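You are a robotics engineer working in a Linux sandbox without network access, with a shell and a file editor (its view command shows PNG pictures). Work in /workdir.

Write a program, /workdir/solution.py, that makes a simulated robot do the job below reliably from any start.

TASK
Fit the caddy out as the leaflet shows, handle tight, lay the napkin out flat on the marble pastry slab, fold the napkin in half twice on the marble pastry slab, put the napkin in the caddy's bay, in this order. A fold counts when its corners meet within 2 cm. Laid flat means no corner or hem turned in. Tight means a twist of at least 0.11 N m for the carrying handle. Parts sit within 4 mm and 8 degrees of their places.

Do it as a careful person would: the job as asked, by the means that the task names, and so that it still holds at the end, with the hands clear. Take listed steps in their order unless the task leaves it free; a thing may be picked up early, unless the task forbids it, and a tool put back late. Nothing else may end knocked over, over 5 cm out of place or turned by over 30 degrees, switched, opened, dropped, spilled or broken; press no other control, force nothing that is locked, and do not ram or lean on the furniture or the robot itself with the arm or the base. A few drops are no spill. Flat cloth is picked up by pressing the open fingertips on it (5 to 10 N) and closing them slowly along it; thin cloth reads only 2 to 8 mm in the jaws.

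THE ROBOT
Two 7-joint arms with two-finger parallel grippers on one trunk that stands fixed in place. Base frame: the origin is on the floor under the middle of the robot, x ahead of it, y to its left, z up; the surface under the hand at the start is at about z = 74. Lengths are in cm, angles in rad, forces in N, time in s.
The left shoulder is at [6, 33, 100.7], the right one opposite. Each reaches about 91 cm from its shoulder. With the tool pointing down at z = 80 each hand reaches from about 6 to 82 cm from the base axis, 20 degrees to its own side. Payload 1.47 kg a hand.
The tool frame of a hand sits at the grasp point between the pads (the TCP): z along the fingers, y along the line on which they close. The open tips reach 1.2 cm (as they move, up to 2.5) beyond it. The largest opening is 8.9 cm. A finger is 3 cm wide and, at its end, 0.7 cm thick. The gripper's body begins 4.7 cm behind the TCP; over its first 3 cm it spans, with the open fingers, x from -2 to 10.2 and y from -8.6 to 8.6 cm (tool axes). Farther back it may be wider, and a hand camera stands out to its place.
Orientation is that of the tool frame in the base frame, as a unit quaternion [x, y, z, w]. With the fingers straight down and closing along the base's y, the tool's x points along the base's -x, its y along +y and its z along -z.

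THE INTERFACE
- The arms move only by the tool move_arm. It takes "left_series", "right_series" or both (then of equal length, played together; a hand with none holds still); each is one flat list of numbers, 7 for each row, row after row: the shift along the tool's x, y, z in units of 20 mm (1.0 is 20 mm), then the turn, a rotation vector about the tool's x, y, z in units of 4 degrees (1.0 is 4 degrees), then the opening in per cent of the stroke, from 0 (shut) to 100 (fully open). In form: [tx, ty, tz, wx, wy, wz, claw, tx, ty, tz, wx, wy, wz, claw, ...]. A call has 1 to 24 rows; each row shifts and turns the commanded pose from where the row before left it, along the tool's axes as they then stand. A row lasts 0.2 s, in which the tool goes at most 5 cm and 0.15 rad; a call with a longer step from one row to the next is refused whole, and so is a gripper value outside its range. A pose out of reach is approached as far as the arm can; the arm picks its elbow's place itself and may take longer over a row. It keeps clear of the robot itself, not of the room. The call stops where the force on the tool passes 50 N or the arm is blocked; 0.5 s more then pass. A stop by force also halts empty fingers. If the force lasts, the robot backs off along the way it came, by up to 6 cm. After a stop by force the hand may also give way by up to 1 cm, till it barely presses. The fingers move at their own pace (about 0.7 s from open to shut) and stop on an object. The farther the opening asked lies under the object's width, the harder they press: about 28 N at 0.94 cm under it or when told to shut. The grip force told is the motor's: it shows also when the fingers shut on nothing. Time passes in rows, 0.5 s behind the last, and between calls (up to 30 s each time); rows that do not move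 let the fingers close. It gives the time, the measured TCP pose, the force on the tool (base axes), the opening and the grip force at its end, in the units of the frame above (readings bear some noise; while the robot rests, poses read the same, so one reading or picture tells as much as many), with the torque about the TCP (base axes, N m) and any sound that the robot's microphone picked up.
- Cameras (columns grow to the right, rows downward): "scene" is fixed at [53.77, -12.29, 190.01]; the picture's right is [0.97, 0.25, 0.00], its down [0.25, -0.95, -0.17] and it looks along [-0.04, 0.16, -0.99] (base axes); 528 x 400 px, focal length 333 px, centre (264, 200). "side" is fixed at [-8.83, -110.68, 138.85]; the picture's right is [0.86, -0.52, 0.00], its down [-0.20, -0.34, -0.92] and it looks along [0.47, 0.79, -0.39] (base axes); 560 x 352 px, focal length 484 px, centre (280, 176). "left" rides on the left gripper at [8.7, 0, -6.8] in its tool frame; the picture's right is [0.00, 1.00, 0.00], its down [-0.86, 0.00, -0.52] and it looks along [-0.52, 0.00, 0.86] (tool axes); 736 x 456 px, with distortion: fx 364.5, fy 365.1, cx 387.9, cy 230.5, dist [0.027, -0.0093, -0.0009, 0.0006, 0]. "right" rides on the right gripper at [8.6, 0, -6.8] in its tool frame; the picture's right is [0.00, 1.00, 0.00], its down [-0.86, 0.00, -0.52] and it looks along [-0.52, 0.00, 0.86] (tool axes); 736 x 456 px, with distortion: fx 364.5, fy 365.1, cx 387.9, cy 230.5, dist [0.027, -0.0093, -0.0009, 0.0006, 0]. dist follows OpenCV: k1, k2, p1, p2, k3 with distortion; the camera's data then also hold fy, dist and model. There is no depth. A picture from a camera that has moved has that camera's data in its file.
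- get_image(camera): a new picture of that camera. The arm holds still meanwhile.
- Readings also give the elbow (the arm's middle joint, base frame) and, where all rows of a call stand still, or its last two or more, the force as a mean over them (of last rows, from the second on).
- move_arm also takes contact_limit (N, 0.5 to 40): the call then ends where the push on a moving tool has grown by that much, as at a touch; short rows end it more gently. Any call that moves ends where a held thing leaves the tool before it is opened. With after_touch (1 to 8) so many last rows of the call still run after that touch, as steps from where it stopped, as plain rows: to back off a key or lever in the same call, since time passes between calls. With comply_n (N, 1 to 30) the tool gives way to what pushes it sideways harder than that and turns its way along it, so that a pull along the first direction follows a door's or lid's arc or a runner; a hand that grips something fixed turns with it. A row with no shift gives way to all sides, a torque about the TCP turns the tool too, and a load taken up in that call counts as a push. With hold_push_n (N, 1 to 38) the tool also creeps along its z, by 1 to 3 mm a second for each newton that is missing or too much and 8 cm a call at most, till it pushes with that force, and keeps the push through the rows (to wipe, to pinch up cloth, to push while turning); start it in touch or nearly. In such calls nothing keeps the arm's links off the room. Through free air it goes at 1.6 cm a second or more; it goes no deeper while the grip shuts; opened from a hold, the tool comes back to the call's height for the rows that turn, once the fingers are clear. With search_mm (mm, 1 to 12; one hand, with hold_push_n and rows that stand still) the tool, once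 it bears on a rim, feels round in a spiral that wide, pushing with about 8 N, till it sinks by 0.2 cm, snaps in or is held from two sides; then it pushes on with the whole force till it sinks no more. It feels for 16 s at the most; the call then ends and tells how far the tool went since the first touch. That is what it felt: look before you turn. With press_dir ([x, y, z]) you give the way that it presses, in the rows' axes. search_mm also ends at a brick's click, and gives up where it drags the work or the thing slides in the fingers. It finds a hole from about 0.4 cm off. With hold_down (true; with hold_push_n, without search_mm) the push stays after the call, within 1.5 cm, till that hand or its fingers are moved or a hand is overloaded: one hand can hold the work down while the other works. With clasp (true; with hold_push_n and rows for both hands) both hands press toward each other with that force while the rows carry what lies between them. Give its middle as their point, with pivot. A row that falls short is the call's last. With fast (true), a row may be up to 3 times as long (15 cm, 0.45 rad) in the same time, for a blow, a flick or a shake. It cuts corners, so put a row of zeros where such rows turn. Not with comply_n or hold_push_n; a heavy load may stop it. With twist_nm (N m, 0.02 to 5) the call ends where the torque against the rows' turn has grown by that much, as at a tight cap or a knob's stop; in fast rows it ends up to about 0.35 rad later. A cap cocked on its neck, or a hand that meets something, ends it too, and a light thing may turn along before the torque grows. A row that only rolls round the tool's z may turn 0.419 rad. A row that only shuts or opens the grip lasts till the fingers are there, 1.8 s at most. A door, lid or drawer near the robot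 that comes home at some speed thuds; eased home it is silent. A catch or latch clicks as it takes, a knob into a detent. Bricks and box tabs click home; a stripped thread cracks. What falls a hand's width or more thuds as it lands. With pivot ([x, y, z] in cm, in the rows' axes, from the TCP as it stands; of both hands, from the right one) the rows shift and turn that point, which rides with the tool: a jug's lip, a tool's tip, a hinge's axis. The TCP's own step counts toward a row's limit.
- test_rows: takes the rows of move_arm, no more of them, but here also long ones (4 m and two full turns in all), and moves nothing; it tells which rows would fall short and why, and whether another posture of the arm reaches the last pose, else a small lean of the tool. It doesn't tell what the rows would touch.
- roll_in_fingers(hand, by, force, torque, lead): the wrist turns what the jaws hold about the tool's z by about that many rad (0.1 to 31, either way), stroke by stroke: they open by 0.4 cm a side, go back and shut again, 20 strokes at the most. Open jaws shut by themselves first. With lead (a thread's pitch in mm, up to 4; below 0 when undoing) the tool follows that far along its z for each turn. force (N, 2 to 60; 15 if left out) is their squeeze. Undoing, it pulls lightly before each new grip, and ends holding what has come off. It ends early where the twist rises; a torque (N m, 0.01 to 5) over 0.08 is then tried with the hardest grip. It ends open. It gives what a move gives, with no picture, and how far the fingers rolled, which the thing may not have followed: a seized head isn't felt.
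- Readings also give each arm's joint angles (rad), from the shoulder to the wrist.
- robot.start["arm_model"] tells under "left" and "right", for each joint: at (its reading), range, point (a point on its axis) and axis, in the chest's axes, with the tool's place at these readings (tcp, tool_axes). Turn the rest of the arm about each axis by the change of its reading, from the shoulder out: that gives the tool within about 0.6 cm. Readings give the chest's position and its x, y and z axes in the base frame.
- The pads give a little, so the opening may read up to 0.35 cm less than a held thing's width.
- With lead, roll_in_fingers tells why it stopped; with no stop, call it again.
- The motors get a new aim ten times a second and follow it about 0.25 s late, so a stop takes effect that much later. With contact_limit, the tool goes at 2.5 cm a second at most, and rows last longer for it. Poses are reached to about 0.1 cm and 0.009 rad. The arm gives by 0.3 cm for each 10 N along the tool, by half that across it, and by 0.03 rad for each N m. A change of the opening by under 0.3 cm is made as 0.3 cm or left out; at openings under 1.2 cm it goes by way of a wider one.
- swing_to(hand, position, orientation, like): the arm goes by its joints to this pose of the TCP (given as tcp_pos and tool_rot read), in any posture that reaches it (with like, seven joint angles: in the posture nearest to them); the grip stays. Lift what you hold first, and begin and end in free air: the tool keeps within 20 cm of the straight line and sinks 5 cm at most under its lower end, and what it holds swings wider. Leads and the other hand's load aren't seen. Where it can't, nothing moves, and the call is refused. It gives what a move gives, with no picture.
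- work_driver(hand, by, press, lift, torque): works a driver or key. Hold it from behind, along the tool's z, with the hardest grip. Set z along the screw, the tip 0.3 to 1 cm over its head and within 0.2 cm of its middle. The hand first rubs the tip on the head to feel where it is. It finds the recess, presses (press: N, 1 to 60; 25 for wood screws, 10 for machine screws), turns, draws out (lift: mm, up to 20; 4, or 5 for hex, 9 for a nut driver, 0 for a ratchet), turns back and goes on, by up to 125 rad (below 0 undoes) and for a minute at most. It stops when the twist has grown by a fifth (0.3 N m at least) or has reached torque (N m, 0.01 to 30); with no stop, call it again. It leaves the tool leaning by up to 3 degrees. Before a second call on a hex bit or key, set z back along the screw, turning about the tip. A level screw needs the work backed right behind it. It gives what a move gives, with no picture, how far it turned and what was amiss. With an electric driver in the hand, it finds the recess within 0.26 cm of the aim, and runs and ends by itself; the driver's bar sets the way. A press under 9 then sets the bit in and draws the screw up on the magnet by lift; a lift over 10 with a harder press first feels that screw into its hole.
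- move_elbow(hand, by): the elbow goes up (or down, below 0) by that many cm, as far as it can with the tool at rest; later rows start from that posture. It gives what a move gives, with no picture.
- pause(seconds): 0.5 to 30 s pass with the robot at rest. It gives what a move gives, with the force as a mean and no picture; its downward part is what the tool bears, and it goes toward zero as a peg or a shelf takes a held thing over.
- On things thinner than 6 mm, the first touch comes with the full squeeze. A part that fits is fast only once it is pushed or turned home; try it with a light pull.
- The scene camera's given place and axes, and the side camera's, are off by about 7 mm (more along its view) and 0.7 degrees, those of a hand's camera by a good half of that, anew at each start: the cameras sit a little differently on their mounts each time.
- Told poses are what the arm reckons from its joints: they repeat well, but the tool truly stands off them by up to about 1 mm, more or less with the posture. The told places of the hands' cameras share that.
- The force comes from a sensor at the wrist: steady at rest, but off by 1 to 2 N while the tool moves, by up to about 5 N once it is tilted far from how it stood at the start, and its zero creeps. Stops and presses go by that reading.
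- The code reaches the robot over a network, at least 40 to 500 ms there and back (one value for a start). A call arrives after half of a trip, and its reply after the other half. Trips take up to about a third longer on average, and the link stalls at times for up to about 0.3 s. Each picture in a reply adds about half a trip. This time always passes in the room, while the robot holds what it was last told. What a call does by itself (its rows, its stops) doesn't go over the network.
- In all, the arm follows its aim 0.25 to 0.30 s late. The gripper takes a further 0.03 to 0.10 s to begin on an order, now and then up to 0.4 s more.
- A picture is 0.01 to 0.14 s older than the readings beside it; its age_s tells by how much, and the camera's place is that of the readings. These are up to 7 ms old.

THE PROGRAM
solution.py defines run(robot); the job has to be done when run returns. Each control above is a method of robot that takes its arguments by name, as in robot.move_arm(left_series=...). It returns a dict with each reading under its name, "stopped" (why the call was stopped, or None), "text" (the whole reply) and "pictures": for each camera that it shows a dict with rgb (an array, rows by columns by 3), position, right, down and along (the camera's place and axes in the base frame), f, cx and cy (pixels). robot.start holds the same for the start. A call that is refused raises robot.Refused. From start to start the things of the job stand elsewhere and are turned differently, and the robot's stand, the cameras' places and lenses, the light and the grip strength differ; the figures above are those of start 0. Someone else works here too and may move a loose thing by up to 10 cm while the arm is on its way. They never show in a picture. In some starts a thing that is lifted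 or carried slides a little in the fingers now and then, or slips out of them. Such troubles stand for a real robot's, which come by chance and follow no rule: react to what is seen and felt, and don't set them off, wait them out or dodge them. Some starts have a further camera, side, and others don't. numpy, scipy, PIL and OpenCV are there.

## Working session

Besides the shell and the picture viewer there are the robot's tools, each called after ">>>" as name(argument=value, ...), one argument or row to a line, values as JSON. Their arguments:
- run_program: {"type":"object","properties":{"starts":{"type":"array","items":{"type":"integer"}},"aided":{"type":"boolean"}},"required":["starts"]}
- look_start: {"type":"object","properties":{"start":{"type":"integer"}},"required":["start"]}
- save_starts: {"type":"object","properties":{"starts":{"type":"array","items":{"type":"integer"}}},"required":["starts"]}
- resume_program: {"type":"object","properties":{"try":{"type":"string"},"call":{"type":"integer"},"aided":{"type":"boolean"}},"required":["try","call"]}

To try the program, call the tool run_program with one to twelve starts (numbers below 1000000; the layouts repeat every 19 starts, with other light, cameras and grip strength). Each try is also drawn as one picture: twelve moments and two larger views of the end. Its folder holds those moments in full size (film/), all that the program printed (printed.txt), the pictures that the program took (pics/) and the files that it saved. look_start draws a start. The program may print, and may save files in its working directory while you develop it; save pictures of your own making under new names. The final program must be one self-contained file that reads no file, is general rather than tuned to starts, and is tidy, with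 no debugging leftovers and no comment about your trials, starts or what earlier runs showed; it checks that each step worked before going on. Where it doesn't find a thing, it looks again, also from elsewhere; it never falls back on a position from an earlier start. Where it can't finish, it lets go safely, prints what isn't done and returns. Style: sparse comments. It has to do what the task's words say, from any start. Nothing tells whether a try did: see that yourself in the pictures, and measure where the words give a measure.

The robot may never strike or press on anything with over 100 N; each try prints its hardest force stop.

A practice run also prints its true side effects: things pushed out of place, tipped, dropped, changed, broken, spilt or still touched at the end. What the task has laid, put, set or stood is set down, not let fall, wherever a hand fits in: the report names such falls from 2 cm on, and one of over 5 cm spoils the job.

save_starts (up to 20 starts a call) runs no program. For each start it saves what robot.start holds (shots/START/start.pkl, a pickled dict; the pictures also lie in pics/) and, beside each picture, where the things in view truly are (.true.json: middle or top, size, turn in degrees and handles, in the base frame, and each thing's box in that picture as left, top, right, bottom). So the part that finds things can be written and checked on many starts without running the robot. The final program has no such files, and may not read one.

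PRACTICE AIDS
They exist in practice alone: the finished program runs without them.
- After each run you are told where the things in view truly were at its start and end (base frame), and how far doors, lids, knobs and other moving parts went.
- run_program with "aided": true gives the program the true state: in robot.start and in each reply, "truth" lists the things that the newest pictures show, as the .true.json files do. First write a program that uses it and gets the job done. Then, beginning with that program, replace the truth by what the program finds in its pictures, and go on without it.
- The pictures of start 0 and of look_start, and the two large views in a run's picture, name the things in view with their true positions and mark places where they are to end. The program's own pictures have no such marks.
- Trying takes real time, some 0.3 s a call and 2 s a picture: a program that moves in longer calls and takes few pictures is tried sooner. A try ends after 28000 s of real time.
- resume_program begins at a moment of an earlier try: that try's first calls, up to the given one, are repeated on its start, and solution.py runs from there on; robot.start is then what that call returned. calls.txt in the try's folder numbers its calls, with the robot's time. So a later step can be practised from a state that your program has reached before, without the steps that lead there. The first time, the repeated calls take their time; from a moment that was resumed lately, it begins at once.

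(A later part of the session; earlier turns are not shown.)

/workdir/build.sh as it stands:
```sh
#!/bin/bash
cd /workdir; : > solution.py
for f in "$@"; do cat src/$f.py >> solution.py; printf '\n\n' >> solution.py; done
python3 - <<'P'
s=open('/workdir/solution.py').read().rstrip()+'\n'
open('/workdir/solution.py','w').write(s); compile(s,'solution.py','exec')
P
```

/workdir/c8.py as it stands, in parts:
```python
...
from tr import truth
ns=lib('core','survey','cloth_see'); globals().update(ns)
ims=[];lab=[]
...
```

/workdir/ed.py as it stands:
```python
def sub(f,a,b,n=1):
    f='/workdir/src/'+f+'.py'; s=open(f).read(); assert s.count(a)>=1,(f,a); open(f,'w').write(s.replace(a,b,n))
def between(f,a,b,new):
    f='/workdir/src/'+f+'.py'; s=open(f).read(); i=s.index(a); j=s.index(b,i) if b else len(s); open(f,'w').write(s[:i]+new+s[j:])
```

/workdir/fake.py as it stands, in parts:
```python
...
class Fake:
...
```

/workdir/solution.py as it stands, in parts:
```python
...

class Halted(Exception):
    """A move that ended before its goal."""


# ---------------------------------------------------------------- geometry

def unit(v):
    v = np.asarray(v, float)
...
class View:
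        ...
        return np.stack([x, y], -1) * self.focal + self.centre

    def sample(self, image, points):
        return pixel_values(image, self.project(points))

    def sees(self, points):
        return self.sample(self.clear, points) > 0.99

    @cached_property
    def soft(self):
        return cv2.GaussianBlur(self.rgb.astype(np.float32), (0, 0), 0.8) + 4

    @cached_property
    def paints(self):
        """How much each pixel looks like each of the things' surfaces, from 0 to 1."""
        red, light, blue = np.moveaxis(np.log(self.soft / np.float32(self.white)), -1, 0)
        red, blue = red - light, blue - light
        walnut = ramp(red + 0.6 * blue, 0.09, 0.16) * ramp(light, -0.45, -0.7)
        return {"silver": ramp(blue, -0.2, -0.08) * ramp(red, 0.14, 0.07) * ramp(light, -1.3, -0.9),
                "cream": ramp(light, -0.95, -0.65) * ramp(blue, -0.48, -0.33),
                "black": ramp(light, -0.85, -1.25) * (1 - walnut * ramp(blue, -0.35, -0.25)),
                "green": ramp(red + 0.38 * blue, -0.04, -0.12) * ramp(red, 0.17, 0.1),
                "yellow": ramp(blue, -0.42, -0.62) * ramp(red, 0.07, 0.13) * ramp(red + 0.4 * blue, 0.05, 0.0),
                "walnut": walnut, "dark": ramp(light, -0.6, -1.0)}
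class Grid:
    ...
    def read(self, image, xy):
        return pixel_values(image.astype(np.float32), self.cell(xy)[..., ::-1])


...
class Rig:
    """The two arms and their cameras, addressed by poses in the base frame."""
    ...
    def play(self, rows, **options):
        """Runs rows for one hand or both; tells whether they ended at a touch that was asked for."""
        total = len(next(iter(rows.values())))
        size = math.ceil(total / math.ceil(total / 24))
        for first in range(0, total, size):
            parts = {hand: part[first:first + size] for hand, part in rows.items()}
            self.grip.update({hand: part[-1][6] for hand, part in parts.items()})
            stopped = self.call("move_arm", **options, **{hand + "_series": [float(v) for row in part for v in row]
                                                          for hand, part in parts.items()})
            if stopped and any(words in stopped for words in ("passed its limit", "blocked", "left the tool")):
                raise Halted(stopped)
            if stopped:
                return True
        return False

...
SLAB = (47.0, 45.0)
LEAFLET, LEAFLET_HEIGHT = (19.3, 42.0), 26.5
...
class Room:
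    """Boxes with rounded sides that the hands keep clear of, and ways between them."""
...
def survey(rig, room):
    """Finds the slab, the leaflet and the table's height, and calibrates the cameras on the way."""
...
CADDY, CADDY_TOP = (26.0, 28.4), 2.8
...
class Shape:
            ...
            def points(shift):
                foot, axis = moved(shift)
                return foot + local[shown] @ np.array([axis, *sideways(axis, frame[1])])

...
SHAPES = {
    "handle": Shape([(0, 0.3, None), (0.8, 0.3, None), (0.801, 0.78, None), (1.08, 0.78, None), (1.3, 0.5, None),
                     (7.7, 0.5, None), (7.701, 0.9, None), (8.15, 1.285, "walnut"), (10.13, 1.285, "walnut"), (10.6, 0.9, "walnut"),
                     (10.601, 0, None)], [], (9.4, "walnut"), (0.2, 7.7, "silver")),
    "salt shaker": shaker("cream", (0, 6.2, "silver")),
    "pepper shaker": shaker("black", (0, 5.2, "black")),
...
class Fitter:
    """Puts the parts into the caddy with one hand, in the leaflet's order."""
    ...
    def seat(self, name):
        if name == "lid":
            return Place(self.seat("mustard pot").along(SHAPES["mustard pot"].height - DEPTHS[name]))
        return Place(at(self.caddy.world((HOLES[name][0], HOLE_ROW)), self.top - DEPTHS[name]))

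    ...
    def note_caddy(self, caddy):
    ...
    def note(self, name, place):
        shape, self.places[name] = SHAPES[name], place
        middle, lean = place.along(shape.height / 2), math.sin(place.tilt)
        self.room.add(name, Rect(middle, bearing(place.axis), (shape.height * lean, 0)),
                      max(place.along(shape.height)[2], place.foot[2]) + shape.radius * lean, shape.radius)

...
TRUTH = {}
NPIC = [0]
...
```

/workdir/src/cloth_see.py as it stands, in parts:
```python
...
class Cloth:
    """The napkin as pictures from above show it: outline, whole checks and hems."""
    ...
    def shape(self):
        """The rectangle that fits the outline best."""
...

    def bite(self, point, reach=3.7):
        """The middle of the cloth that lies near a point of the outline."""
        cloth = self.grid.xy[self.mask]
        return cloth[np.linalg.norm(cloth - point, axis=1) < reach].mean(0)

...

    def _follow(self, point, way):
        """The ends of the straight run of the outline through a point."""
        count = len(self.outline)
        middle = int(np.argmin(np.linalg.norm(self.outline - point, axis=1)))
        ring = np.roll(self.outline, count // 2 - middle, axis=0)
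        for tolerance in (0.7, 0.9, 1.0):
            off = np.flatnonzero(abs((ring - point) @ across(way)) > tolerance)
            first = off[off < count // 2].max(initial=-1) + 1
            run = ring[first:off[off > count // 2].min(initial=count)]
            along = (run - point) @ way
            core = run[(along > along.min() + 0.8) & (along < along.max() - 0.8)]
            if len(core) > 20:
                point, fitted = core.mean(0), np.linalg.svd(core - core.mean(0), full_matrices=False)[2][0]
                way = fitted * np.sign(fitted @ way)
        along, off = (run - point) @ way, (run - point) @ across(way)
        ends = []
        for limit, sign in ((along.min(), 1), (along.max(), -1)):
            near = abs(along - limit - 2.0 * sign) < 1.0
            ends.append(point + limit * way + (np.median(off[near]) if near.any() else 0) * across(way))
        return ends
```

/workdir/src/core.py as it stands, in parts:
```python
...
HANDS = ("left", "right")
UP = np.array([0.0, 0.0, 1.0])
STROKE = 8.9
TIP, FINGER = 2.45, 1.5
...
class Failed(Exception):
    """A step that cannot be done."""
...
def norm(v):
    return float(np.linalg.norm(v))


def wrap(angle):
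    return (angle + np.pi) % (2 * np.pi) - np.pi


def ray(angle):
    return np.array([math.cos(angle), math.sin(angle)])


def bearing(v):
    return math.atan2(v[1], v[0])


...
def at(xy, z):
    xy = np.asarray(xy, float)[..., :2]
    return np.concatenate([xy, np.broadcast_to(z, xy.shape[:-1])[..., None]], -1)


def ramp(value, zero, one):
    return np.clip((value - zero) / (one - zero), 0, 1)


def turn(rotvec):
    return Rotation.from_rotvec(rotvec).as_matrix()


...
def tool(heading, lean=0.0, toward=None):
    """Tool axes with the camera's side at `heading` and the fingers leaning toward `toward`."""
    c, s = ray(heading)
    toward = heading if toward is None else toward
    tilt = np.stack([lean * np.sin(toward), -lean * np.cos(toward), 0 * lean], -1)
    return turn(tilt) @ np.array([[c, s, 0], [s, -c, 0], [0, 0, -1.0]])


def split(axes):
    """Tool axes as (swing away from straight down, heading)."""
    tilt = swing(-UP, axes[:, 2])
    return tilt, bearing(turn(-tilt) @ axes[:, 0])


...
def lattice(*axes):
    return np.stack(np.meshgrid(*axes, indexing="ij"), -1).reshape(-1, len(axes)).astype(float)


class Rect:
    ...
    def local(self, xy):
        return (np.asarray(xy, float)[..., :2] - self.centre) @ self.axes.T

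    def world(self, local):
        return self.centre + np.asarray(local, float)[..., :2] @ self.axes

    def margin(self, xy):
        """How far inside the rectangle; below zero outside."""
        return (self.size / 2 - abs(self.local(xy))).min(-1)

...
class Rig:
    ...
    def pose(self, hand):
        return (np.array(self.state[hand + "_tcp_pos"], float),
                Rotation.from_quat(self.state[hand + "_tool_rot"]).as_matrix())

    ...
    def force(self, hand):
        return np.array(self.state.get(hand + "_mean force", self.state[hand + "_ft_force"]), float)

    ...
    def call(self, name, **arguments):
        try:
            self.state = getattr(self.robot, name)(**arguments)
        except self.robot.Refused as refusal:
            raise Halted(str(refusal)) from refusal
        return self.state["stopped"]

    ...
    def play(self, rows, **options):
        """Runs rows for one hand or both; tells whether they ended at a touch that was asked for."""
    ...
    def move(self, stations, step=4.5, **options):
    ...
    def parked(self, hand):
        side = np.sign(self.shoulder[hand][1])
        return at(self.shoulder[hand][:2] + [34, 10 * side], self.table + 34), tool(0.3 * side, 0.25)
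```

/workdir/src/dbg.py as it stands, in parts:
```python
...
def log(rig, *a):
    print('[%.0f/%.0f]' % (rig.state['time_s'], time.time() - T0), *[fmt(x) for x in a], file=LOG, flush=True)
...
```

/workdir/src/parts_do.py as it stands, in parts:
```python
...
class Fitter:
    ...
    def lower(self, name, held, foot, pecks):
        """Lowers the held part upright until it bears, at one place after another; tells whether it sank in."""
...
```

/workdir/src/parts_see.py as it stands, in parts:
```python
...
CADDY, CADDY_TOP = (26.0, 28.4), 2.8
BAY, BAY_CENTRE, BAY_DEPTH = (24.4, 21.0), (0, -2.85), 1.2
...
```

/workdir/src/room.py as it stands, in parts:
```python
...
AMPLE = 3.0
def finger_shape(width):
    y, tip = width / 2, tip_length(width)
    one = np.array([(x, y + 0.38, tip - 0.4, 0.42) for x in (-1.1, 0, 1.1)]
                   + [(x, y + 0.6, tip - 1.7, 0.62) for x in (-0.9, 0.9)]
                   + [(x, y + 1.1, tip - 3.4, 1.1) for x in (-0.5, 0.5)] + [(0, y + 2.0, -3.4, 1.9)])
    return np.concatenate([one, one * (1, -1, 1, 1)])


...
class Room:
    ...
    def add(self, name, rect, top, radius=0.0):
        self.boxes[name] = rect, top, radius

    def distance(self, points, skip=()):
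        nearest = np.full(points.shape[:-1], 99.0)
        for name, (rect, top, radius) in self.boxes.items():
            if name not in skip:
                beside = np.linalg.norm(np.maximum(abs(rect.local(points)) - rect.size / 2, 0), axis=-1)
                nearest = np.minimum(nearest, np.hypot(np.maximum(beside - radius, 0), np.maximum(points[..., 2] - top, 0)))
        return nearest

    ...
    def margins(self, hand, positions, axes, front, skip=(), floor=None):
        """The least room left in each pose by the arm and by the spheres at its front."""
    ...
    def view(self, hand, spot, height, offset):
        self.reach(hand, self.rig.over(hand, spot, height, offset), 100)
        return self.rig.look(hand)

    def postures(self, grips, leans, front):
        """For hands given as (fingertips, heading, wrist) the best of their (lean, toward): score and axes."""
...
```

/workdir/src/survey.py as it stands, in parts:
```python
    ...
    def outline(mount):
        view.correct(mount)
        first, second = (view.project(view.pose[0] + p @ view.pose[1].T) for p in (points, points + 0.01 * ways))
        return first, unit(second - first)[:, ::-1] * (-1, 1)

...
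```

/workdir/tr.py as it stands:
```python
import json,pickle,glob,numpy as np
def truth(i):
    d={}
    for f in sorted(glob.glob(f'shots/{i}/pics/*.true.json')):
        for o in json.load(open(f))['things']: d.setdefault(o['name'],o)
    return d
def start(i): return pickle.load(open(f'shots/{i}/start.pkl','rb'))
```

View /tmp/a.png

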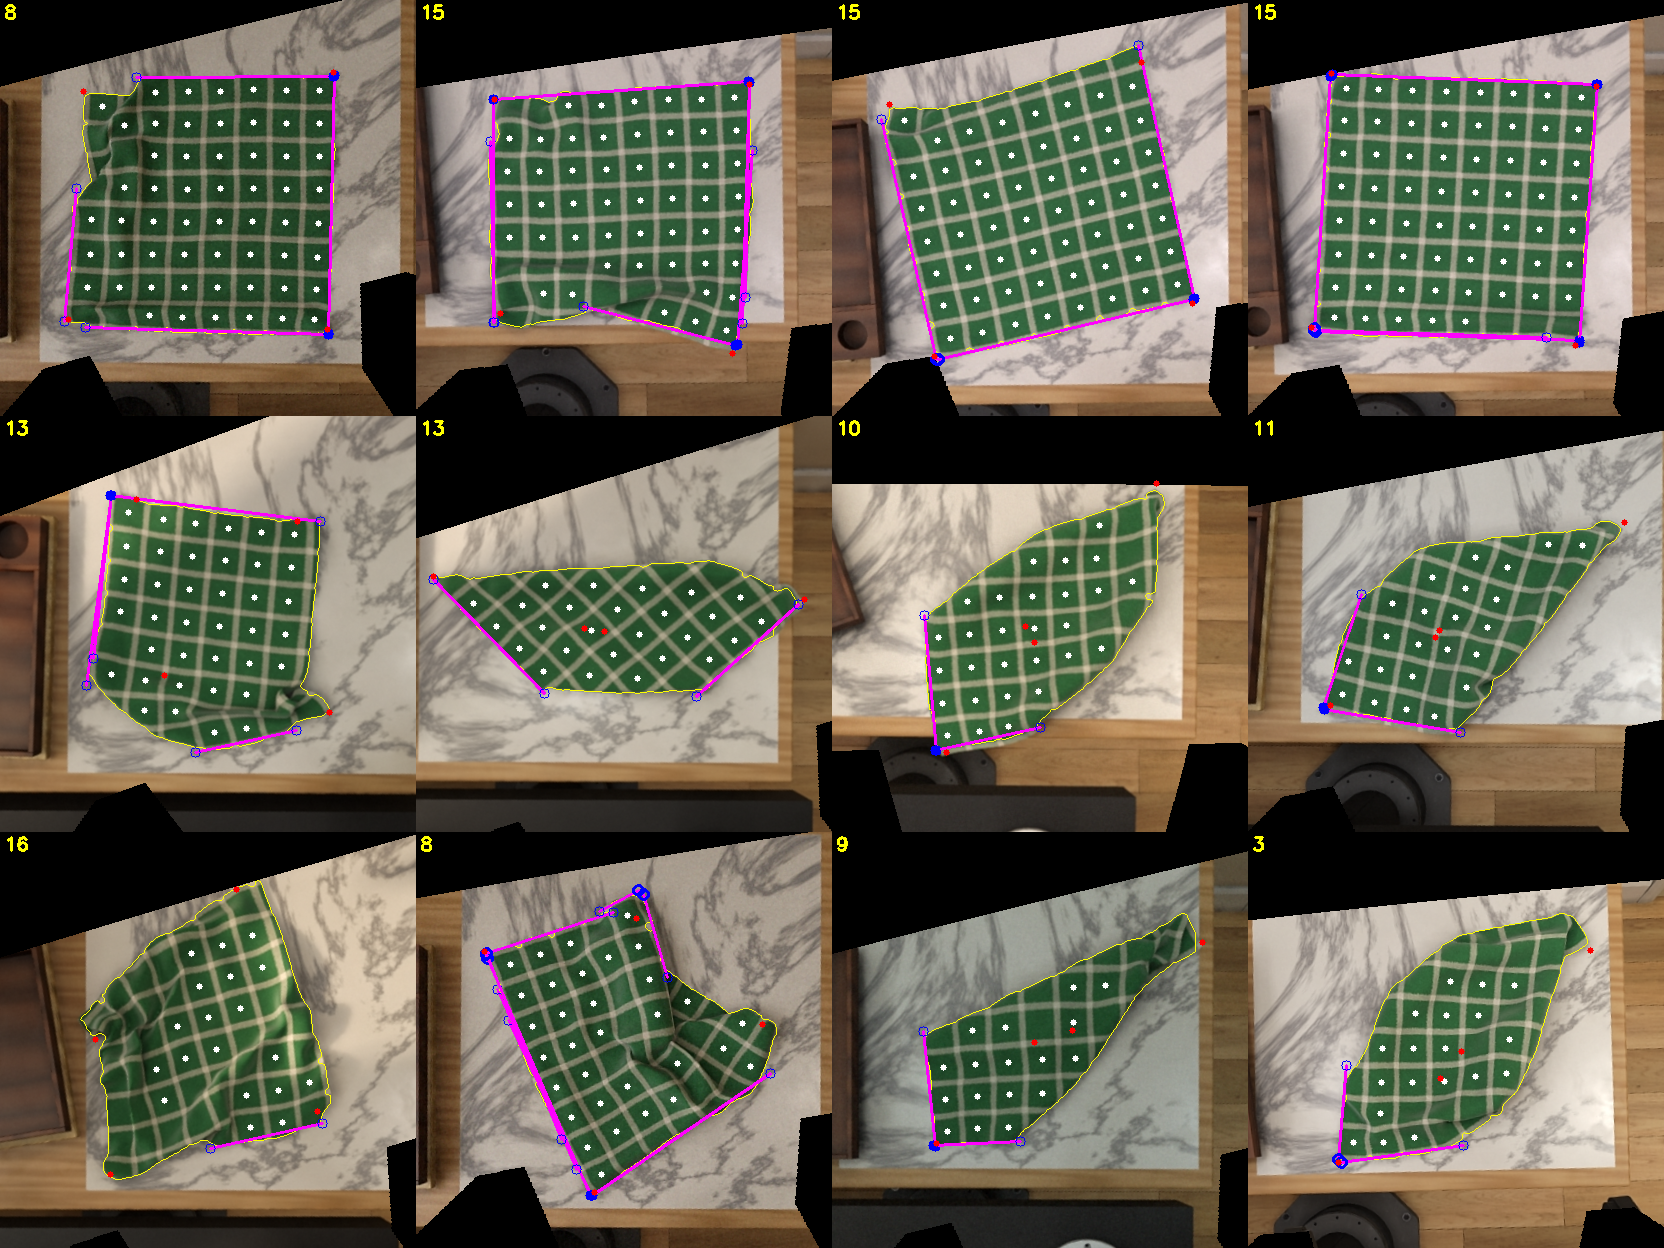

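```bash
cd /workdir && cat > src/cloth_do.py <<'EOF'
# ---------------------------------------------------------------- handling the napkin

PINCH, LOOSE = 45.0, 25.0
GATHER = PINCH / 100 * STROKE / 2
RIDGE_LEANS = np.linspace(-0.36, 0.36, 7)


class Lay:
    """A way to take the napkin up and draw it out again.

    Places are given in the frame of the hold: from the middle between the fingers, x the way of the draw.
    `follow` lists pairs of places of which the next step will need one.
    """

    def __init__(self, kind, frame, span, outline, follow=(), lead=5.0):
        self.kind, self.frame, self.outline, self.follow = kind, frame, np.array(outline, float), follow
        self.points = np.array([(0, span / 2), (0, -span / 2)] if span else [(0, 0)], float)
        self.ridge = np.pi / 2 if span else 0.0
        self.hang = np.linalg.norm(self.outline[:, None] - self.points, axis=-1).min(1).max()
        if span > 10:
            self.hang = -self.outline[:, 0].min()
        self.run, self.top = self.hang + lead, self.hang + lead / 2 - 0.5


def between(first, second):
    """The frame of a hold at two places, with the first on its left."""
    return Rect((first + second) / 2, bearing(first - second) - np.pi / 2)


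def sheet(width, length):
    return [(GATHER, width / 2), (GATHER, -width / 2), (GATHER - length, -width / 2), (GATHER - length, width / 2)]


def by_tip(place, out):
    end = 2.5 - SIDE * math.sqrt(2)
    follow = [[(0, 0), (end + 13, -9)], [(end + 13, 9), (0, 0)]]
    return Lay("tip", Rect(place, bearing(out)), 0, [(2.5, 0), (end + 13, 12), (end, 0), (end + 13, -12)], follow)


def by_chord(first, second, corners):
    """Holding two places far apart on the outline, with the cloth to the right of the way from first to second."""
    span, side = norm(first - second), 1 if corners[0] > corners[1] else -1
    tip = np.array([0, side * (span / 2 + 2.5)])
    hem, other = np.array([(-0.89, -0.45 * side), (0.45, -0.89 * side)])
    far, beside = tip + SIDE * hem, tip + SIDE * (hem + other)
    return Lay("chord", between(first, second), span, [tip + (GATHER, 0), far, beside, (GATHER, 0) - tip],
               [[beside - 2 * (hem + other), far - 2 * (hem - other)][::side]])


def by_hem(hem):
    span = min(hem.length, SIDE) - 2 * FINGER
    frame = Rect(hem.ends.mean(0) + (GATHER - 0.3) * hem.inward, bearing(-hem.inward))
    if hem.length > SIDE - 3.5:
        middle, reach = GATHER - SIDE / 2, SIDE / 2 - FINGER
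        follow = [[(middle, reach), (middle, -reach)], [(middle + reach, 0), (middle - reach, 0)]]
        return Lay("hem", frame, span, sheet(SIDE, SIDE), follow + [ends[::-1] for ends in follow])
    side = 1 if hem.corner[1] > hem.corner[0] else -1
    near = side * (span / 2 + FINGER)
    beside = [(GATHER - FINGER, near - side * GATHER), (GATHER - SIDE + FINGER, near - side * GATHER)]
    return Lay("part", frame, span, np.add(sheet(SIDE, SIDE), (0, near - side * SIDE / 2)), [beside[::side]])


def by_middle(shape, quarter):
    """Taking a flat shape up along its middle line, so that it is drawn out folded in half."""
    length, width = np.roll(shape.size, quarter)
    ends = [(GATHER - FINGER, 0), (GATHER - length / 2 + FINGER, 0)]
    return Lay("fold", Rect(shape.centre, shape.angle + quarter * np.pi / 2), width - 2 * FINGER,
               sheet(width, length / 2), [ends, ends[::-1]] if width > 0.75 * SIDE else [])


def by_spine(shape, quarter):
    length, width = np.roll(shape.size, quarter)
    angle = shape.angle + quarter * np.pi / 2
    return Lay("stow", Rect(shape.centre + (length / 2 - GATHER + 0.3) * ray(angle), angle), width - 2 * FINGER,
               sheet(width, length), lead=3.0)


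def ways_to_spread(cloth):
    """Holds that may open the napkin further, each with its worth."""
    for hem in cloth.hems:
        if hem.length > SIDE - 3.5:
            yield 20 + 3 * sum(hem.corner), by_hem(hem)
        elif hem.length > 14:
            yield 0.55 * hem.length - 1 + 3 * sum(hem.corner), by_hem(hem)
    tips = cloth.tips()
    for likeness, place, out in tips:
        yield 3 * likeness + 0.3 * (norm(place - cloth.centre) - 20), by_tip(cloth.bite(place, 4.5), out)
    for (likeness0, first), (likeness1, second) in itertools.permutations(cloth.vertices(tips), 2):
        span, beyond = norm(first - second), between(first, second).local(cloth.outline)[:, 0].max()
        if 22 < span < 41 and beyond < 7:
            corners = likeness0, likeness1
            yield (9 + 3 * max(corners) + min(corners) - 0.4 * abs(span - 35) - 0.5 * beyond,
                   by_chord(cloth.bite(first), cloth.bite(second), corners))


class Napkin:
    """Lays the napkin out, folds it and stows it, always by drawing it out from the pinching hands."""

    def __init__(self, rig, room, slab, caddy):
        self.rig, self.room, self.slab, self.caddy = rig, room, slab, caddy
        self.table = Rect(slab.centre + (4, 4), slab.angle, slab.size + 8)
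        self.centre, self.drawn = slab.centre + (10, 0), 0.0
        self.chance = np.random.default_rng(0)

    def floor(self, xy):
        return self.rig.table + (CADDY_TOP - BAY_DEPTH) * (self.caddy.margin(xy) > 0)

    def look(self):
        rig, slab = self.rig, self.slab
        self.room.reach("left", rig.parked("left"), 100)
        for spot in (self.centre, slab.centre, self.caddy.centre, slab.centre + (20, 0), slab.centre + (20, 30)):
            views, aim, cloth = [], spot, None
            while len(views) < 3 and (cloth is None or len(cloth.cut)):
                out = ray(rig.outward("right", aim))
                views.append(self.room.view("right", aim + 4 * out, 52, -4 * out))
                try:
                    cloth = Cloth(views, spot, self.floor(spot) + 0.2, slab)
                except Failed:
                    break
                spot = self.centre = cloth.centre
                aim = (spot + cloth.cut.mean(0)) / 2 if len(cloth.cut) else spot
            if cloth:
                return cloth
        raise Failed("the napkin was not found")

    def grips(self, lay, hold, frame, z):
        """Fingertips, heading and wrist angle of each hand when the hold stands at `frame`."""
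        grips = {}
        for hand, (point, side) in hold.items():
            before, tips = lay.frame.world(point), at(frame.world(point), z)
            start, spin = lay.frame.angle + lay.ridge + side, wrap(frame.angle - lay.frame.angle)
            outward = self.rig.outward(hand, before)
            wrist = wrap(start - outward) + spin - wrap(self.rig.outward(hand, tips) - outward)
            grips[hand] = tips, start + spin, wrist
        return grips

    def posture(self, lay, hold, frame, height=0.0, back=0.0):
        """The room left and the hands' axes; `back` leans the fingers toward the napkin's far end."""
        def leans(hand, tips, heading):
            ways = np.outer(RIDGE_LEANS, ray(heading)) - back * ray(frame.angle)
            if height:
                ways = np.concatenate([ways, np.outer(np.arange(0.2, 1.3, 0.2), ray(self.rig.outward(hand, tips)))])
            return np.stack([np.linalg.norm(ways, axis=1), np.arctan2(ways[:, 1], ways[:, 0])], 1)

        return self.room.postures(self.grips(lay, hold, frame, self.floor(frame.centre) + height), leans,
                                  finger_shape(2 * GATHER if frame is lay.frame else 1.5))

    def holds(self, lay):
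        """The ways to share out the pinches among the hands."""
        holds = [dict(zip(hands, zip(lay.points, sides))) for hands in itertools.permutations(HANDS, len(lay.points))
                 for sides in itertools.product((0, np.pi), repeat=len(hands))]
        holds = [(self.posture(lay, hold, lay.frame)[0], hold) for hold in holds]
        return sorted([hold for hold in holds if hold[0] > 0], key=lambda hold: -hold[0])

    def ease(self, left, right):
        """How well the hands can take hold at two places."""
        lay = Lay("", between(left, right), norm(left - right), [(0, 0)])
        hands = HANDS[::1 if math.cos(lay.frame.angle + 0.5) > 0 else -1]
        skew = abs(math.sin(lay.frame.angle + 0.5))
        return max(self.posture(lay, dict(zip(hands, zip(lay.points, sides))), lay.frame)[0]
                   for sides in ((0, np.pi), (np.pi, np.pi), (0, 0))) - skew ** 2

    def on_slab(self, lay, wish=None):
        """Places on the slab to draw to, each with its merit."""
        area, least = (self.slab, 2.0) if lay.kind in ("hem", "fold") else (self.table, 0.5)
        middle = (lay.outline.min(0) + lay.outline.max(0)) / 2
        rim = np.concatenate([lay.outline, (lay.outline + np.roll(lay.outline, 1, 0)) / 2])
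        swept = np.concatenate([rim, rim - (lay.run - lay.hang, 0)])
        places, goals = self.slab.centre + lattice(*[np.arange(-14, 14.1, 1.0)] * 2), []
        for angle in self.slab.angle + np.radians(np.arange(0, 360, 15)):
            turned, spin = Rect((0, 0), angle), abs(wrap(angle - lay.frame.angle))
            centres = places - turned.world(middle)
            room = np.min([area.margin(centres[:, None] + turned.world(lay.outline)).min(1) - least,
                           self.table.margin(centres[:, None] + turned.world(lay.points - (lay.run, 0))).min(1) - 3,
                           self.room.distance(at(centres[:, None] + turned.world(swept), self.rig.table)).min(1) - 1.5], 0)
            merit = (0.5 * np.minimum(room, 2.5) - 0.04 * np.linalg.norm(places - self.rig.shoulder["left"][:2], axis=1)
                     - 0.2 * spin - (0 if wish is None else abs(wrap(angle - wish))))
            merit[room < 0] = -np.inf
            for _ in range(4 * (spin < 2.2 or len(lay.points) == 1)):
                best = np.argmax(merit)
                if merit[best] > -np.inf:
                    goal = Rect(centres[best], angle)
                    ease = max([self.ease(*goal.world(ends)) for ends in lay.follow] or [AMPLE])
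                    goals.append((merit[best] + 1 + max(ease, -5), goal))
                merit[np.linalg.norm(places - places[best], axis=1) < 3.5] = -np.inf
        return goals

    def in_bay(self, lay):
        goals = []
        for quarter, ahead, aside in itertools.product(range(4), (0, -1, 1), (0, -1.2, 1.2)):
            angle = self.caddy.angle + (quarter - 1) * np.pi / 2
            goal = Rect(self.caddy.world(BAY_CENTRE) + Rect((0, 0), angle).world((ahead, aside) - lay.outline.mean(0)), angle)
            hanging = at(goal.world(np.linspace(lay.outline[0], lay.outline[1], 9) * (0, 1) - (lay.run, 0)), self.rig.table + 3)
            free = self.room.distance(hanging, [name for name in self.room.boxes if "caddy" in name]).min()
            if free > 0.5:
                goals.append((-0.5 * abs(ahead) - 0.5 * abs(aside) - 0.2 * abs(wrap(angle - lay.frame.angle)), goal))
        return goals

    def route(self, lay, hold, goal, back, least=-np.inf):
        """The room left on the way, and the stations of the pinch, of the lift and of the draw."""
        start = Rect(goal.world((-lay.run, 0)), goal.angle)
        ends = []
        for frame, height, lean in ((goal, 0, back), (start, lay.top, 0), (lay.frame, 0, 0)):
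            ends.insert(0, self.posture(lay, hold, frame, height, lean))
            if ends[0][0] <= least:
                return ends[0][0], None
        source, floor = self.floor(lay.frame.centre), self.floor(goal.centre)
        over = max(source, floor) > self.rig.table
        cruise = floor + lay.top + 4 * over
        spin, shift = wrap(goal.angle - lay.frame.angle), start.centre - lay.frame.centre
        path = [(Rect(lay.frame.centre + ramp(t, 0.4 * over, 1) * shift, lay.frame.angle + ramp(t, 0.33, 1) * spin),
                 source + (cruise - source) * ramp(t, 0, 0.6 - 0.2 * over), t) for t in np.linspace(0, 1, 13 + 4 * over)]
        lifted = len(path)
        slope = np.array([(0, 0.8), (3, 1.8), (2 * lay.hang - lay.run + 1, lay.hang + 2 - (lay.run - lay.hang)), (lay.run, lay.top)])
        path += [(Rect(goal.world((-run, 0)), goal.angle), floor + np.interp(run, *slope.T), 2 - run / lay.run)
                 for run in np.linspace(lay.run, 0, math.ceil(lay.run / 2) + 1)]
        stations, score = [{} for _ in path], min(end[0] for end in ends)
        for hand in hold:
            swings = np.array([split(end[1][hand])[0] for end in ends])
            for station, (frame, z, share) in zip(stations, path):
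                tips, heading, _ = self.grips(lay, hold, frame, z)[hand]
                axes = turn([np.interp(share, (0, 1, 2), column) for column in swings.T]) @ tool(heading)
                station[hand] = tips - TIP * axes[:, 2], axes
            positions, axes = (np.array(column) for column in zip(*[station[hand] for station in stations]))
            score = min(score, self.room.margins(hand, positions, axes, finger_shape(0)).min() + 0.5)
        return score, (stations[0], stations[1:lifted], stations[lifted:])

    def choose(self, options, goals):
        """The best of the (worth, lay) options that can be done, as (lay, goal, stations)."""
        best = (-np.inf,)
        for worth, lay in sorted(options, key=lambda option: -option[0]):
            holds = self.holds(lay) if worth + 3 * AMPLE > best[0] else []
            for merit, goal in sorted(goals(lay) if holds else [], key=lambda goal: -goal[0]):
                for (bound, hold), (back, bonus) in itertools.product(holds, BACKS):
                    least = max((best[0] - worth - merit - bonus) / 2, 0)
                    if bound > least:
                        score, stations = self.route(lay, hold, goal, back, least)
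                        if score > least:
                            best = worth + merit + bonus + 2 * score, lay, goal, stations
        return best[1:]

    def pinch(self, station):
        rig = self.rig
        for hand in ("right", "left"):
            position, axes = station.get(hand, rig.parked(hand))
            self.room.reach(hand, (position + 3 * UP, axes), PINCH)
        rig.move([{hand: (position + 0.4 * UP, axes, PINCH) for hand, (position, axes) in station.items()}],
                 step=1.0, contact_limit=4)
        for grips in ([PINCH] * 4, [*np.linspace(PINCH, 0, 7), 0, 0]):
            rig.play({hand: [[0] * 6 + [grip] for grip in grips] for hand in station}, hold_push_n=7)
        log(rig, 'pinch', *[x for hand in station for x in (hand, rig.pose(hand)[0] - station[hand][0], rig.width(hand), rig.force(hand))])

    def gripping(self):
        return [hand for hand in HANDS if self.rig.grip[hand] < 5 and self.rig.width(hand) > 0.08]

    def let_go(self, station, goal):
        """Opens the fingers and draws them off forward, so that the pinched edge falls flat."""
        def moved(ahead, up, grip):
            return {hand: (position + at(ahead * ray(goal.angle), up), axes, grip) for hand, (position, axes) in station.items()}

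        self.rig.move([moved(0, 1.2, 0), moved(0, 1.2, LOOSE) | {"rows": 3}, moved(1.5, 5.2, LOOSE)], step=2)

    def draw(self, lay, goal, stations):
        """Pinches the napkin, lifts it and draws it out; tells whether it was held all the way."""
        rig, (taken, lift, lower) = self.rig, stations
        self.pinch(taken)
        if len(self.gripping()) < len(taken):
            rig.move([{hand: (None, None, PINCH) for hand in taken} | {"rows": 3},
                      {hand: (position + 6 * UP, axes) for hand, (position, axes) in taken.items()}])
            return False
        self.centre, self.drawn = goal.world(lay.outline.mean(0)), goal.angle
        rig.move(lift)
        rig.call("pause", seconds=1.0)
        log(rig, 'hang', [rig.width(h) for h in taken])
        rig.move(lower)
        held = len(self.gripping()) == len(taken)
        log(rig, 'laid', [rig.width(h) for h in taken], [norm(split(rig.pose(h)[1])[0]) for h in taken])
        self.let_go(lower[-1], goal)
        return held


BACKS = [(0.0, 0.0)]
EOF
cat > /tmp/e.py <<'EOF'
import sys; sys.path.insert(0,'/workdir')
from ed import *
sub('cloth_see','    def _follow(self','''    def vertices(self, tips):
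        """The corners of the outline's hull as (likeness to a true corner, place)."""
        hull = cv2.approxPolyDP(cv2.convexHull(self.outline.astype(np.float32)), 1.0, True)[:, 0].astype(float)
        corners = [(hem.corner[end], hem.ends[end]) for hem in self.hems for end in (0, 1)]
        corners += [(0.5 * max(likeness, 0) + 0.5 * ramp(norm(place - self.centre), 16, 22), place) for likeness, place, _ in tips]
        return [(max([likeness for likeness, place in corners if norm(place - vertex) < 2.5], default=0), vertex) for vertex in hull]

    def _follow(self''')
EOF
python /tmp/e.py
python - <<'EOF'
import sys; sys.path.insert(0,'/workdir')
from tr import *
for i in range(19):
    T=truth(i); c=T['table caddy']; L=T.get('caddy leaflet')
    print(i,'slab',T['marble pastry slab']['top'][:2],T['marble pastry slab'].get('yaw'),'caddy',c['centre'][:2],c['yaw'],'leaf',L and (L['centre'][:2],L['yaw']),'nap',T.get('napkin',{}).get('centre'))
EOF
```

```text
0 slab [49.5, -19.5] 90.0 caddy [49.7, 17.4] -173.0 leaf None nap [59.7, -26.4, 75.8]
1 slab [49.5, -24.5] 90.0 caddy [45.3, 9.7] 100.0 leaf ([78.8, 20.1], -83.0) nap [63.1, -35.7, 76.1]
2 slab [44.5, -19.5] 90.0 caddy [38.6, 17.5] -87.0 leaf ([73.3, 16.3], -105.0) nap [60.8, -27.5, 75.7]
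3 slab [54.5, -29.5] 90.0 caddy [44.6, 7.5] -173.0 leaf None nap [66.4, -34.7, 75.9]
4 slab [54.5, -29.5] 90.0 caddy [51.3, 6.5] 1.0 leaf None nap [68.9, -39.2, 75.9]
5 slab [59.5, -19.5] 90.0 caddy [55.6, 19.9] -91.0 leaf None nap [74.3, -15.8, 75.9]
6 slab [44.5, -19.5] 90.0 caddy [39.5, 20.5] -86.0 leaf ([70.1, 19.2], -93.0) nap [59.1, -28.3, 75.9]
7 slab [49.5, -24.5] 90.0 caddy [47.2, 14.4] -84.0 leaf ([78.4, 22.2], -91.0) nap [62.0, -26.4, 75.8]
8 slab [54.5, -24.5] 90.0 caddy [48.4, 14.5] -90.0 leaf ([78.2, 26.8], -84.0) nap [73.9, -25.0, 75.8]
9 slab [44.5, -24.5] 90.0 caddy [35.1, 9.3] 0.0 leaf ([69.4, 9.3], -88.0) nap [63.8, -27.5, 76.0]
10 slab [49.5, -29.5] 90.0 caddy [44.9, 5.1] 20.0 leaf None nap [57.7, -35.4, 76.2]
11 slab [54.5, -29.5] 90.0 caddy [48.3, 10.1] -94.0 leaf None nap [64.8, -32.9, 76.1]
12 slab [44.5, -14.5] 90.0 caddy [40.6, 22.9] -80.0 leaf ([74.6, 29.6], -76.0) nap [61.8, -22.1, 75.9]
13 slab [44.5, -19.5] 90.0 caddy [38.2, 18.2] -92.0 leaf None nap [59.8, -32.1, 75.9]
14 slab [44.5, -14.5] 90.0 caddy [38.6, 19.2] 13.0 leaf ([67.1, 25.3], -92.0) nap [55.6, -21.2, 76.0]
15 slab [59.5, -24.5] 90.0 caddy [53.6, 9.5] 94.0 leaf ([83.3, 23.7], -96.0) nap [72.0, -31.6, 76.1]
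16 slab [44.5, -29.5] 90.0 caddy [40.4, 9.4] -81.0 leaf ([72.5, 6.1], -94.0) nap [60.4, -38.0, 75.9]
17 slab [44.5, -14.5] 90.0 caddy [39.2, 23.1] -87.0 leaf None nap [59.1, -23.6, 75.9]
18 slab [54.5, -19.5] 90.0 caddy [48.5, 18.0] -90.0 leaf None nap [64.2, -25.9, 75.9]
```

```bash
cd /workdir && cat > /tmp/e.py <<'EOF'
import sys; sys.path.insert(0,'/workdir')
from ed import *
sub('core','''class Halted(Exception):
    """A move that ended before its goal."""
''','''class Halted(Exception):
    """A move that ended before its goal."""


class Slipped(Halted):
    """A move that ended because a held thing left the fingers."""
''')
sub('core','''            if stopped and any(words in stopped for words in ("passed its limit", "blocked", "left the tool")):
                raise Halted(stopped)
''','''            if stopped and "left the tool" in stopped:
                raise Slipped(stopped)
            if stopped and ("passed its limit" in stopped or "blocked" in stopped):
                raise Halted(stopped)
''')
between('cloth_do','    def draw(self','BACKS =','''    def nearest(self, stations):
        return int(np.argmin([sum(norm(pose[0] - self.rig.pose(hand)[0]) for hand, pose in station.items())
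                              for station in stations]))

    def glide(self, stations):
        """Moves on through the stations, also after a slip."""
        try:
            self.rig.move(stations)
        except Slipped:
            self.glide(stations[self.nearest(stations):])

    def draw(self, lay, goal, stations):
        """Pinches the napkin, lifts it and draws it out; tells whether it was held all the way."""
        rig, (taken, lift, lower) = self.rig, stations
        self.pinch(taken)
        if len(self.gripping()) < len(taken):
            return False
        try:
            rig.move(lift)
            rig.call("pause", seconds=1.0)
        except Slipped:
            pass
        log(rig, 'hang', [rig.width(h) for h in taken])
        if len(self.gripping()) < len(taken) and lay.kind == "stow":
            self.glide(lift[self.nearest(lift)::-1])
            return False
        self.glide(lift[self.nearest(lift):] + lower)
        self.centre, self.drawn = goal.world(lay.outline.mean(0)), goal.angle
        held = len(self.gripping()) == len(taken)
        log(rig, 'laid', [rig.width(h) for h in taken], [norm(split(rig.pose(h)[1])[0]) for h in taken])
        self.let_go(lower[-1], goal)
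        return held

    def put_down(self):
        """Lowers what is still held until the fingers bear, and opens them."""
        rig = self.rig
        if self.gripping():
            rig.move([{hand: (at(rig.pose(hand)[0], self.floor(rig.pose(hand)[0]) + TIP + 1.5),) for hand in self.gripping()}],
                     step=0.5, contact_limit=4)
        shut = [hand for hand in HANDS if rig.grip[hand] < 5]
        if shut:
            rig.move([{hand: (None, None, PINCH) for hand in shut} | {"rows": 3},
                      {hand: (rig.pose(hand)[0] + 5 * UP,) for hand in shut}])

    def attempt(self, options, goals):
        t = time.process_time()
        plan = self.choose(options, goals)
        if plan: log(self.rig, 'LAY', plan[0].kind, plan[0].frame.centre, round(np.degrees(plan[0].frame.angle)), 2 * plan[0].points[0, 1], list(plan[2][0]), 'to', plan[1].centre - self.slab.centre, round(np.degrees(plan[1].angle)), 'cpu', time.process_time() - t)
        else: log(self.rig, 'NO PLAN', [(w, l.kind) for w, l in options])
        try:
            return bool(plan) and self.draw(*plan)
        except Halted as halt:
            log(self.rig, 'HALT', halt)
            return False
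        finally:
            self.put_down()

    def on_marble(self, cloth):
        return self.slab.margin(cloth.outline).min() > 0.3 and not len(cloth.cut)

    def spread(self):
        """Draws the napkin out again and again until it lies flat."""
        widest, idle = 0, 0
        for count in range(TRIES):
            cloth = self.look()
            if self.on_marble(cloth) and cloth.sides.min() > SIDE - 1.6 and max(cloth.flaws) < 1.3:
                return cloth
            widest, idle = max(widest, cloth.area), 0 if cloth.area > widest + 30 else idle + 1
            self.attempt([(worth + min(idle, 5) * self.chance.normal(), lay) for worth, lay in ways_to_spread(cloth)], self.on_slab)
        raise Failed("the napkin could not be laid flat")

    def stowing_way(self):
        """The direction in which the hands can best draw the napkin into the bay."""
        ways = []
        for angle in self.caddy.angle + np.pi / 2 * np.arange(4):
            lay = by_spine(Rect(self.caddy.world(BAY_CENTRE), angle, (SIDE / 2, SIDE / 2)), 0)
            if any(abs(wrap(goal.angle - angle)) < 0.1 for _, goal in self.in_bay(lay)):
                ways += [(score + 0.1 * math.sin(self.caddy.angle - angle), angle) for score, _ in self.holds(lay)]
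        return max(ways, default=(0, None))[1]

    def fold(self, cloth, second):
        long_way = int(np.argmax(cloth.shape.size))
        wish = self.stowing_way() if second else None
        options = [(0, by_middle(cloth.shape, quarter)) for quarter in range(4) if not second or quarter % 2 == long_way]
        return self.attempt(options, lambda lay: self.on_slab(lay, wish))

    def stow(self, cloth):
        quarter = int(np.argmin(abs(wrap(cloth.shape.angle + np.pi / 2 * np.arange(4) - self.drawn))))
        return self.attempt([(0, by_spine(cloth.shape, quarter))], self.in_bay)


TRIES = 9
''')
sub('cloth_see','    def bite(self','''    @cached_property
    def sides(self):
        """The distances between the outline's corners."""
        local = self.shape.local(self.outline)
        corners = local[np.argmax(local @ np.array([(-1, 1, 1, -1), (-1, -1, 1, 1)]), 0)]
        return np.linalg.norm(corners - np.roll(corners, 1, 0), axis=1)

    def bite(self''')
EOF
python /tmp/e.py
cat > src/exp7.py <<'EOF'
import random
_look = Napkin.look
def look(self):
    cloth = _look(self); n = TRUTH.get('napkin')
    extra = ()
    if n:
        q = np.array(n['own_corners']); d = sorted(norm(a - b) for a, b in itertools.combinations(q, 2))
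        extra = 'open', n['lies_open'], 'top', n.get('top_z'), 'gaps', np.round(d, 1)
    log(self.rig, 'LOOK', NPIC[0], *extra, 'area', cloth.area / SIDE ** 2, 'size', cloth.shape.size, 'sides', cloth.sides, 'flaws', cloth.flaws, 'cut', len(cloth.cut), 'hems', [(round(h.length), h.corner) for h in cloth.hems])
    return cloth
Napkin.look = look

_let_go = Napkin.let_go
def let_go(self, station, goal):
    rig = self.rig
    def moved(ahead, up, grip):
        return {hand: (position + at(ahead * ray(goal.angle), up), axes, grip) for hand, (position, axes) in station.items()}
    log(rig, 'release', STYLE[0])
    if STYLE[0] == 'A':
        rig.move([moved(0, -0.7, 0)])
        rig.move([moved(GATHER * t, -0.8, PINCH * t) for t in np.linspace(0, 1, 7)[1:]], hold_push_n=3)
        rig.move([moved(GATHER, 5, PINCH)], step=2)
    elif STYLE[0] == 'L':
        rig.move([moved(0, 0.7, 0), moved(0, 0.7, LOOSE) | {"rows": 3}, moved(3.5, 4.2, LOOSE)], step=1.5)
    else: _let_go(self, station, goal)
Napkin.let_go = let_go
STYLE = ['D']

def setup(robot):
    rig = Rig(robot); room = Room(rig)
    for o in robot.start.get('truth', []): TRUTH[o['name']] = o
    slab, views = survey(rig, room)
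    fitter = Fitter(rig, room, slab, views)
    for name, shape in SHAPES.items():
        fitter.seated.add(name); fitter.note(name, fitter.seat(name))
        o = TRUTH.get({'handle': 'carrying handle', 'lid': 'mustard pot lid'}.get(name, name))
        if o: room.add('loose ' + name, Rect(o['centre'], 0), o['centre'][2] + shape.height / 2, shape.radius)
    return rig, room, slab, fitter

def run(robot):
    try:
        rig, room, slab, fitter = setup(robot)
        STYLE[0] = 'DLA'[int(round(slab.centre[0] + slab.centre[1] * 7 + fitter.caddy.centre[0])) % 3]
        if STYLE[0] == 'L': BACKS[:] = [(0.45, 2.0), (0.2, 0.8), (0, 0)]
        nap = Napkin(rig, room, slab, fitter.caddy)
        cloth = nap.spread()
        nap.fold(cloth, False)
        nap.fold(nap.look(), True)
        nap.stow(nap.look())
        nap.look()
    except Exception:
        print(traceback.format_exc(), file=LOG, flush=True)
EOF
./build.sh core survey room parts_see parts_do cloth_see cloth_do dbg exp7
cat > t6.py <<'EOF'
"""dry run of flat -> fold -> fold -> stow for layouts"""
import sys,os,time; from tr import *; from fake import Fake
src=open('solution.py').read(); os.chdir('/tmp'); ns={}; exec(compile(src,'solution.py','exec'),ns); globals().update(ns); os.chdir('/workdir')
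def world(i):
    T=truth(i); rob=Fake(start(i)); rig=Rig(rob); room=Room(rig); ns['LOG']=open(os.devnull,'w'); slab=Rect(T['marble pastry slab']['top'],0,SLAB); c=T['table caddy']
    L=T.get('caddy leaflet',dict(centre=np.array(c['centre'][:2])+(30,8),yaw=-90))
    for level in range(1,5): room.add(f"leaflet {level}", Rect(L['centre'], np.radians(L['yaw']+90), (LEAFLET[0] * (1.25 - level / 4), LEAFLET[1])), 74+ LEAFLET_HEIGHT * level / 4, 0.3)
    rig.move([{h:rig.parked(h) for h in HANDS}])
    f=Fitter.__new__(Fitter); f.rig,f.room,f.slab,f.hand,f.places,f.seated,f.top=rig,room,slab,'left',{},set(SHAPES),76.8; f.note_caddy(Rect(c['centre'],np.radians(c['yaw']),CADDY))
    return Napkin(rig,room,slab,f.caddy)
if __name__=='__main__':
  for i in map(int,sys.argv[1:]):
    nap=world(i); slab=nap.slab; out=[]; t0=time.time()
    def do(options,goals):
        plan=nap.choose(options,goals)
        if not plan: out.append('NONE'); return None
        lay,goal,st=plan; nap.draw(*plan)
        m=min(nap.room.margins(h,np.array([s[h][0] for s in st[1]+st[2]]),np.array([s[h][1] for s in st[1]+st[2]]),finger_shape(0)).min() for h in st[0])
        out.append('%s %d>%d m%.1f l%.2f'%(lay.kind,np.degrees(wrap(lay.frame.angle)),np.degrees(wrap(goal.angle)),m,max(norm(split(st[0][h][1])[0]) for h in st[0])))
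        return Rect(goal.world(lay.outline.mean(0)),goal.angle,np.ptp(lay.outline,axis=0))
    c=slab.centre+(-3,3); q=Rect(c,0.1,(33,33)).corners(); hs=[Hem(a,b) for a,b in zip(q,np.roll(q,-1,0))]
    sh=do([(0,by_hem(h)) for h in hs],nap.on_slab)
    if sh: sh=do([(0,by_middle(sh,k)) for k in range(4)],nap.on_slab)
    wish=nap.stowing_way()
    if sh: sh=do([(0,by_middle(sh,k)) for k in (1,3)],lambda l:nap.on_slab(l,wish))
    if sh: sh=do([(0,by_spine(sh,0))],nap.in_bay)
    print(i,'caddy',round(np.degrees(nap.caddy.angle)),'wish',wish and round(np.degrees(wrap(wish))),' | '.join(out),'cpu%.1f'%(time.time()-t0),flush=True)
EOF
python t6.py $(seq 0 18)
```

```text
0 caddy -173 wish 7 hem -174>-180 m3.9 l0.00 | fold -90>-104 m6.8 l0.24 | fold -14>0 m4.4 l0.24 | stow 0>6 m-0.4 l0.36 cpu4.6
1 caddy 100 wish -80 hem 5>0 m3.2 l0.12 | fold 90>90 m3.4 l0.36 | fold 0>-29 m5.3 l0.12 | stow -29>99 m1.4 l0.24 cpu4.7
2 caddy -87 wish -87 hem -174>-180 m5.8 l0.00 | fold -180>-120 m3.3 l0.00 | fold -29>-90 m3.8 l0.24 | stow -90>3 m1.3 l0.24 cpu4.3
3 caddy -173 wish 7 hem -174>-180 m4.3 l0.00 | fold -90>-90 m3.1 l0.36 | fold 0>0 m5.5 l0.24 | stow 0>96 m3.1 l0.24 cpu4.1
4 caddy 1 wish -179 hem -174>-180 m4.0 l0.00 | fold 90>75 m4.1 l0.36 | fold 165>-180 m4.3 l0.12 | stow -180>-179 m2.1 l0.24 cpu4.1
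5 caddy -91 wish -91 hem -174>-180 m7.8 l0.00 | fold -180>-104 m5.4 l0.00 | fold 165>-120 m5.7 l0.24 | stow -120>179 m3.1 l0.24 cpu4.9
6 caddy -86 wish -86 hem -174>-180 m5.2 l0.00 | fold -180>-120 m3.7 l0.00 | fold -29>-90 m3.9 l0.24 | stow -90>-176 m3.1 l0.36 cpu4.3
7 caddy -84 wish 96 hem -174>-180 m6.9 l0.00 | fold -90>-90 m3.1 l0.36 | fold 0>75 m5.4 l0.24 | stow 75>-174 m3.1 l0.36 cpu4.7
8 caddy -90 wish -90 hem -174>-180 m3.0 l0.00 | fold -90>-90 m4.4 l0.36 | fold -180>-120 m6.8 l0.24 | stow -120>-180 m3.1 l0.36 cpu4.8
9 caddy 0 wish -180 hem -174>-90 m0.6 l0.12 | fold -90>-104 m3.0 l0.36 | fold 165>-180 m4.0 l0.24 | stow -180>-180 m2.1 l0.24 cpu3.7
10 caddy 20 wish -160 hem -174>-180 m2.6 l0.12 | fold -90>-90 m3.6 l0.36 | fold -180>-165 m4.3 l0.24 | stow -165>-160 m2.1 l0.24 cpu4.6
11 caddy -94 wish -94 hem -174>-180 m7.8 l0.00 | fold -90>-90 m3.7 l0.36 | fold -180>-120 m5.7 l0.24 | stow -120>176 m3.1 l0.36 cpu5.1
12 caddy -80 wish -80 hem -174>-180 m4.6 l0.00 | fold 90>90 m4.5 l0.00 | fold 0>-75 m5.5 l0.36 | stow -75>9 m1.5 l0.24 cpu5.2
13 caddy -92 wish -92 hem -174>-180 m7.4 l0.00 | fold 90>90 m3.5 l0.12 | fold -180>-104 m5.9 l0.24 | stow -104>178 m3.2 l0.36 cpu5.4
14 caddy 13 wish 13 hem -174>-180 m1.9 l0.36 | fold 90>75 m4.1 l0.24 | fold -14>15 m5.5 l0.24 | stow 15>13 m2.1 l0.24 cpu4.1
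15 caddy 94 wish 4 hem -174>-180 m3.3 l0.12 | fold 0>75 m3.5 l0.00 | fold -14>0 m4.0 l0.36 | stow 0>4 m2.0 l0.36 cpu4.6
16 caddy -81 wish -81 hem -174>-165 m5.4 l0.00 | fold -165>-135 m7.8 l0.00 | fold -45>-29 m4.1 l0.12 | stow -29>9 m0.8 l0.12 cpu4.8
17 caddy -87 wish -87 hem -174>-180 m6.4 l0.00 | fold 90>90 m3.6 l0.00 | fold 0>-90 m4.2 l0.36 | stow -90>-176 m3.1 l0.36 cpu5.2
18 caddy -90 wish -90 hem -174>-180 m3.7 l0.00 | fold 90>75 m5.8 l0.24 | fold -14>-90 m3.2 l0.36 | stow -90>0 m1.5 l0.36 cpu5.3
```

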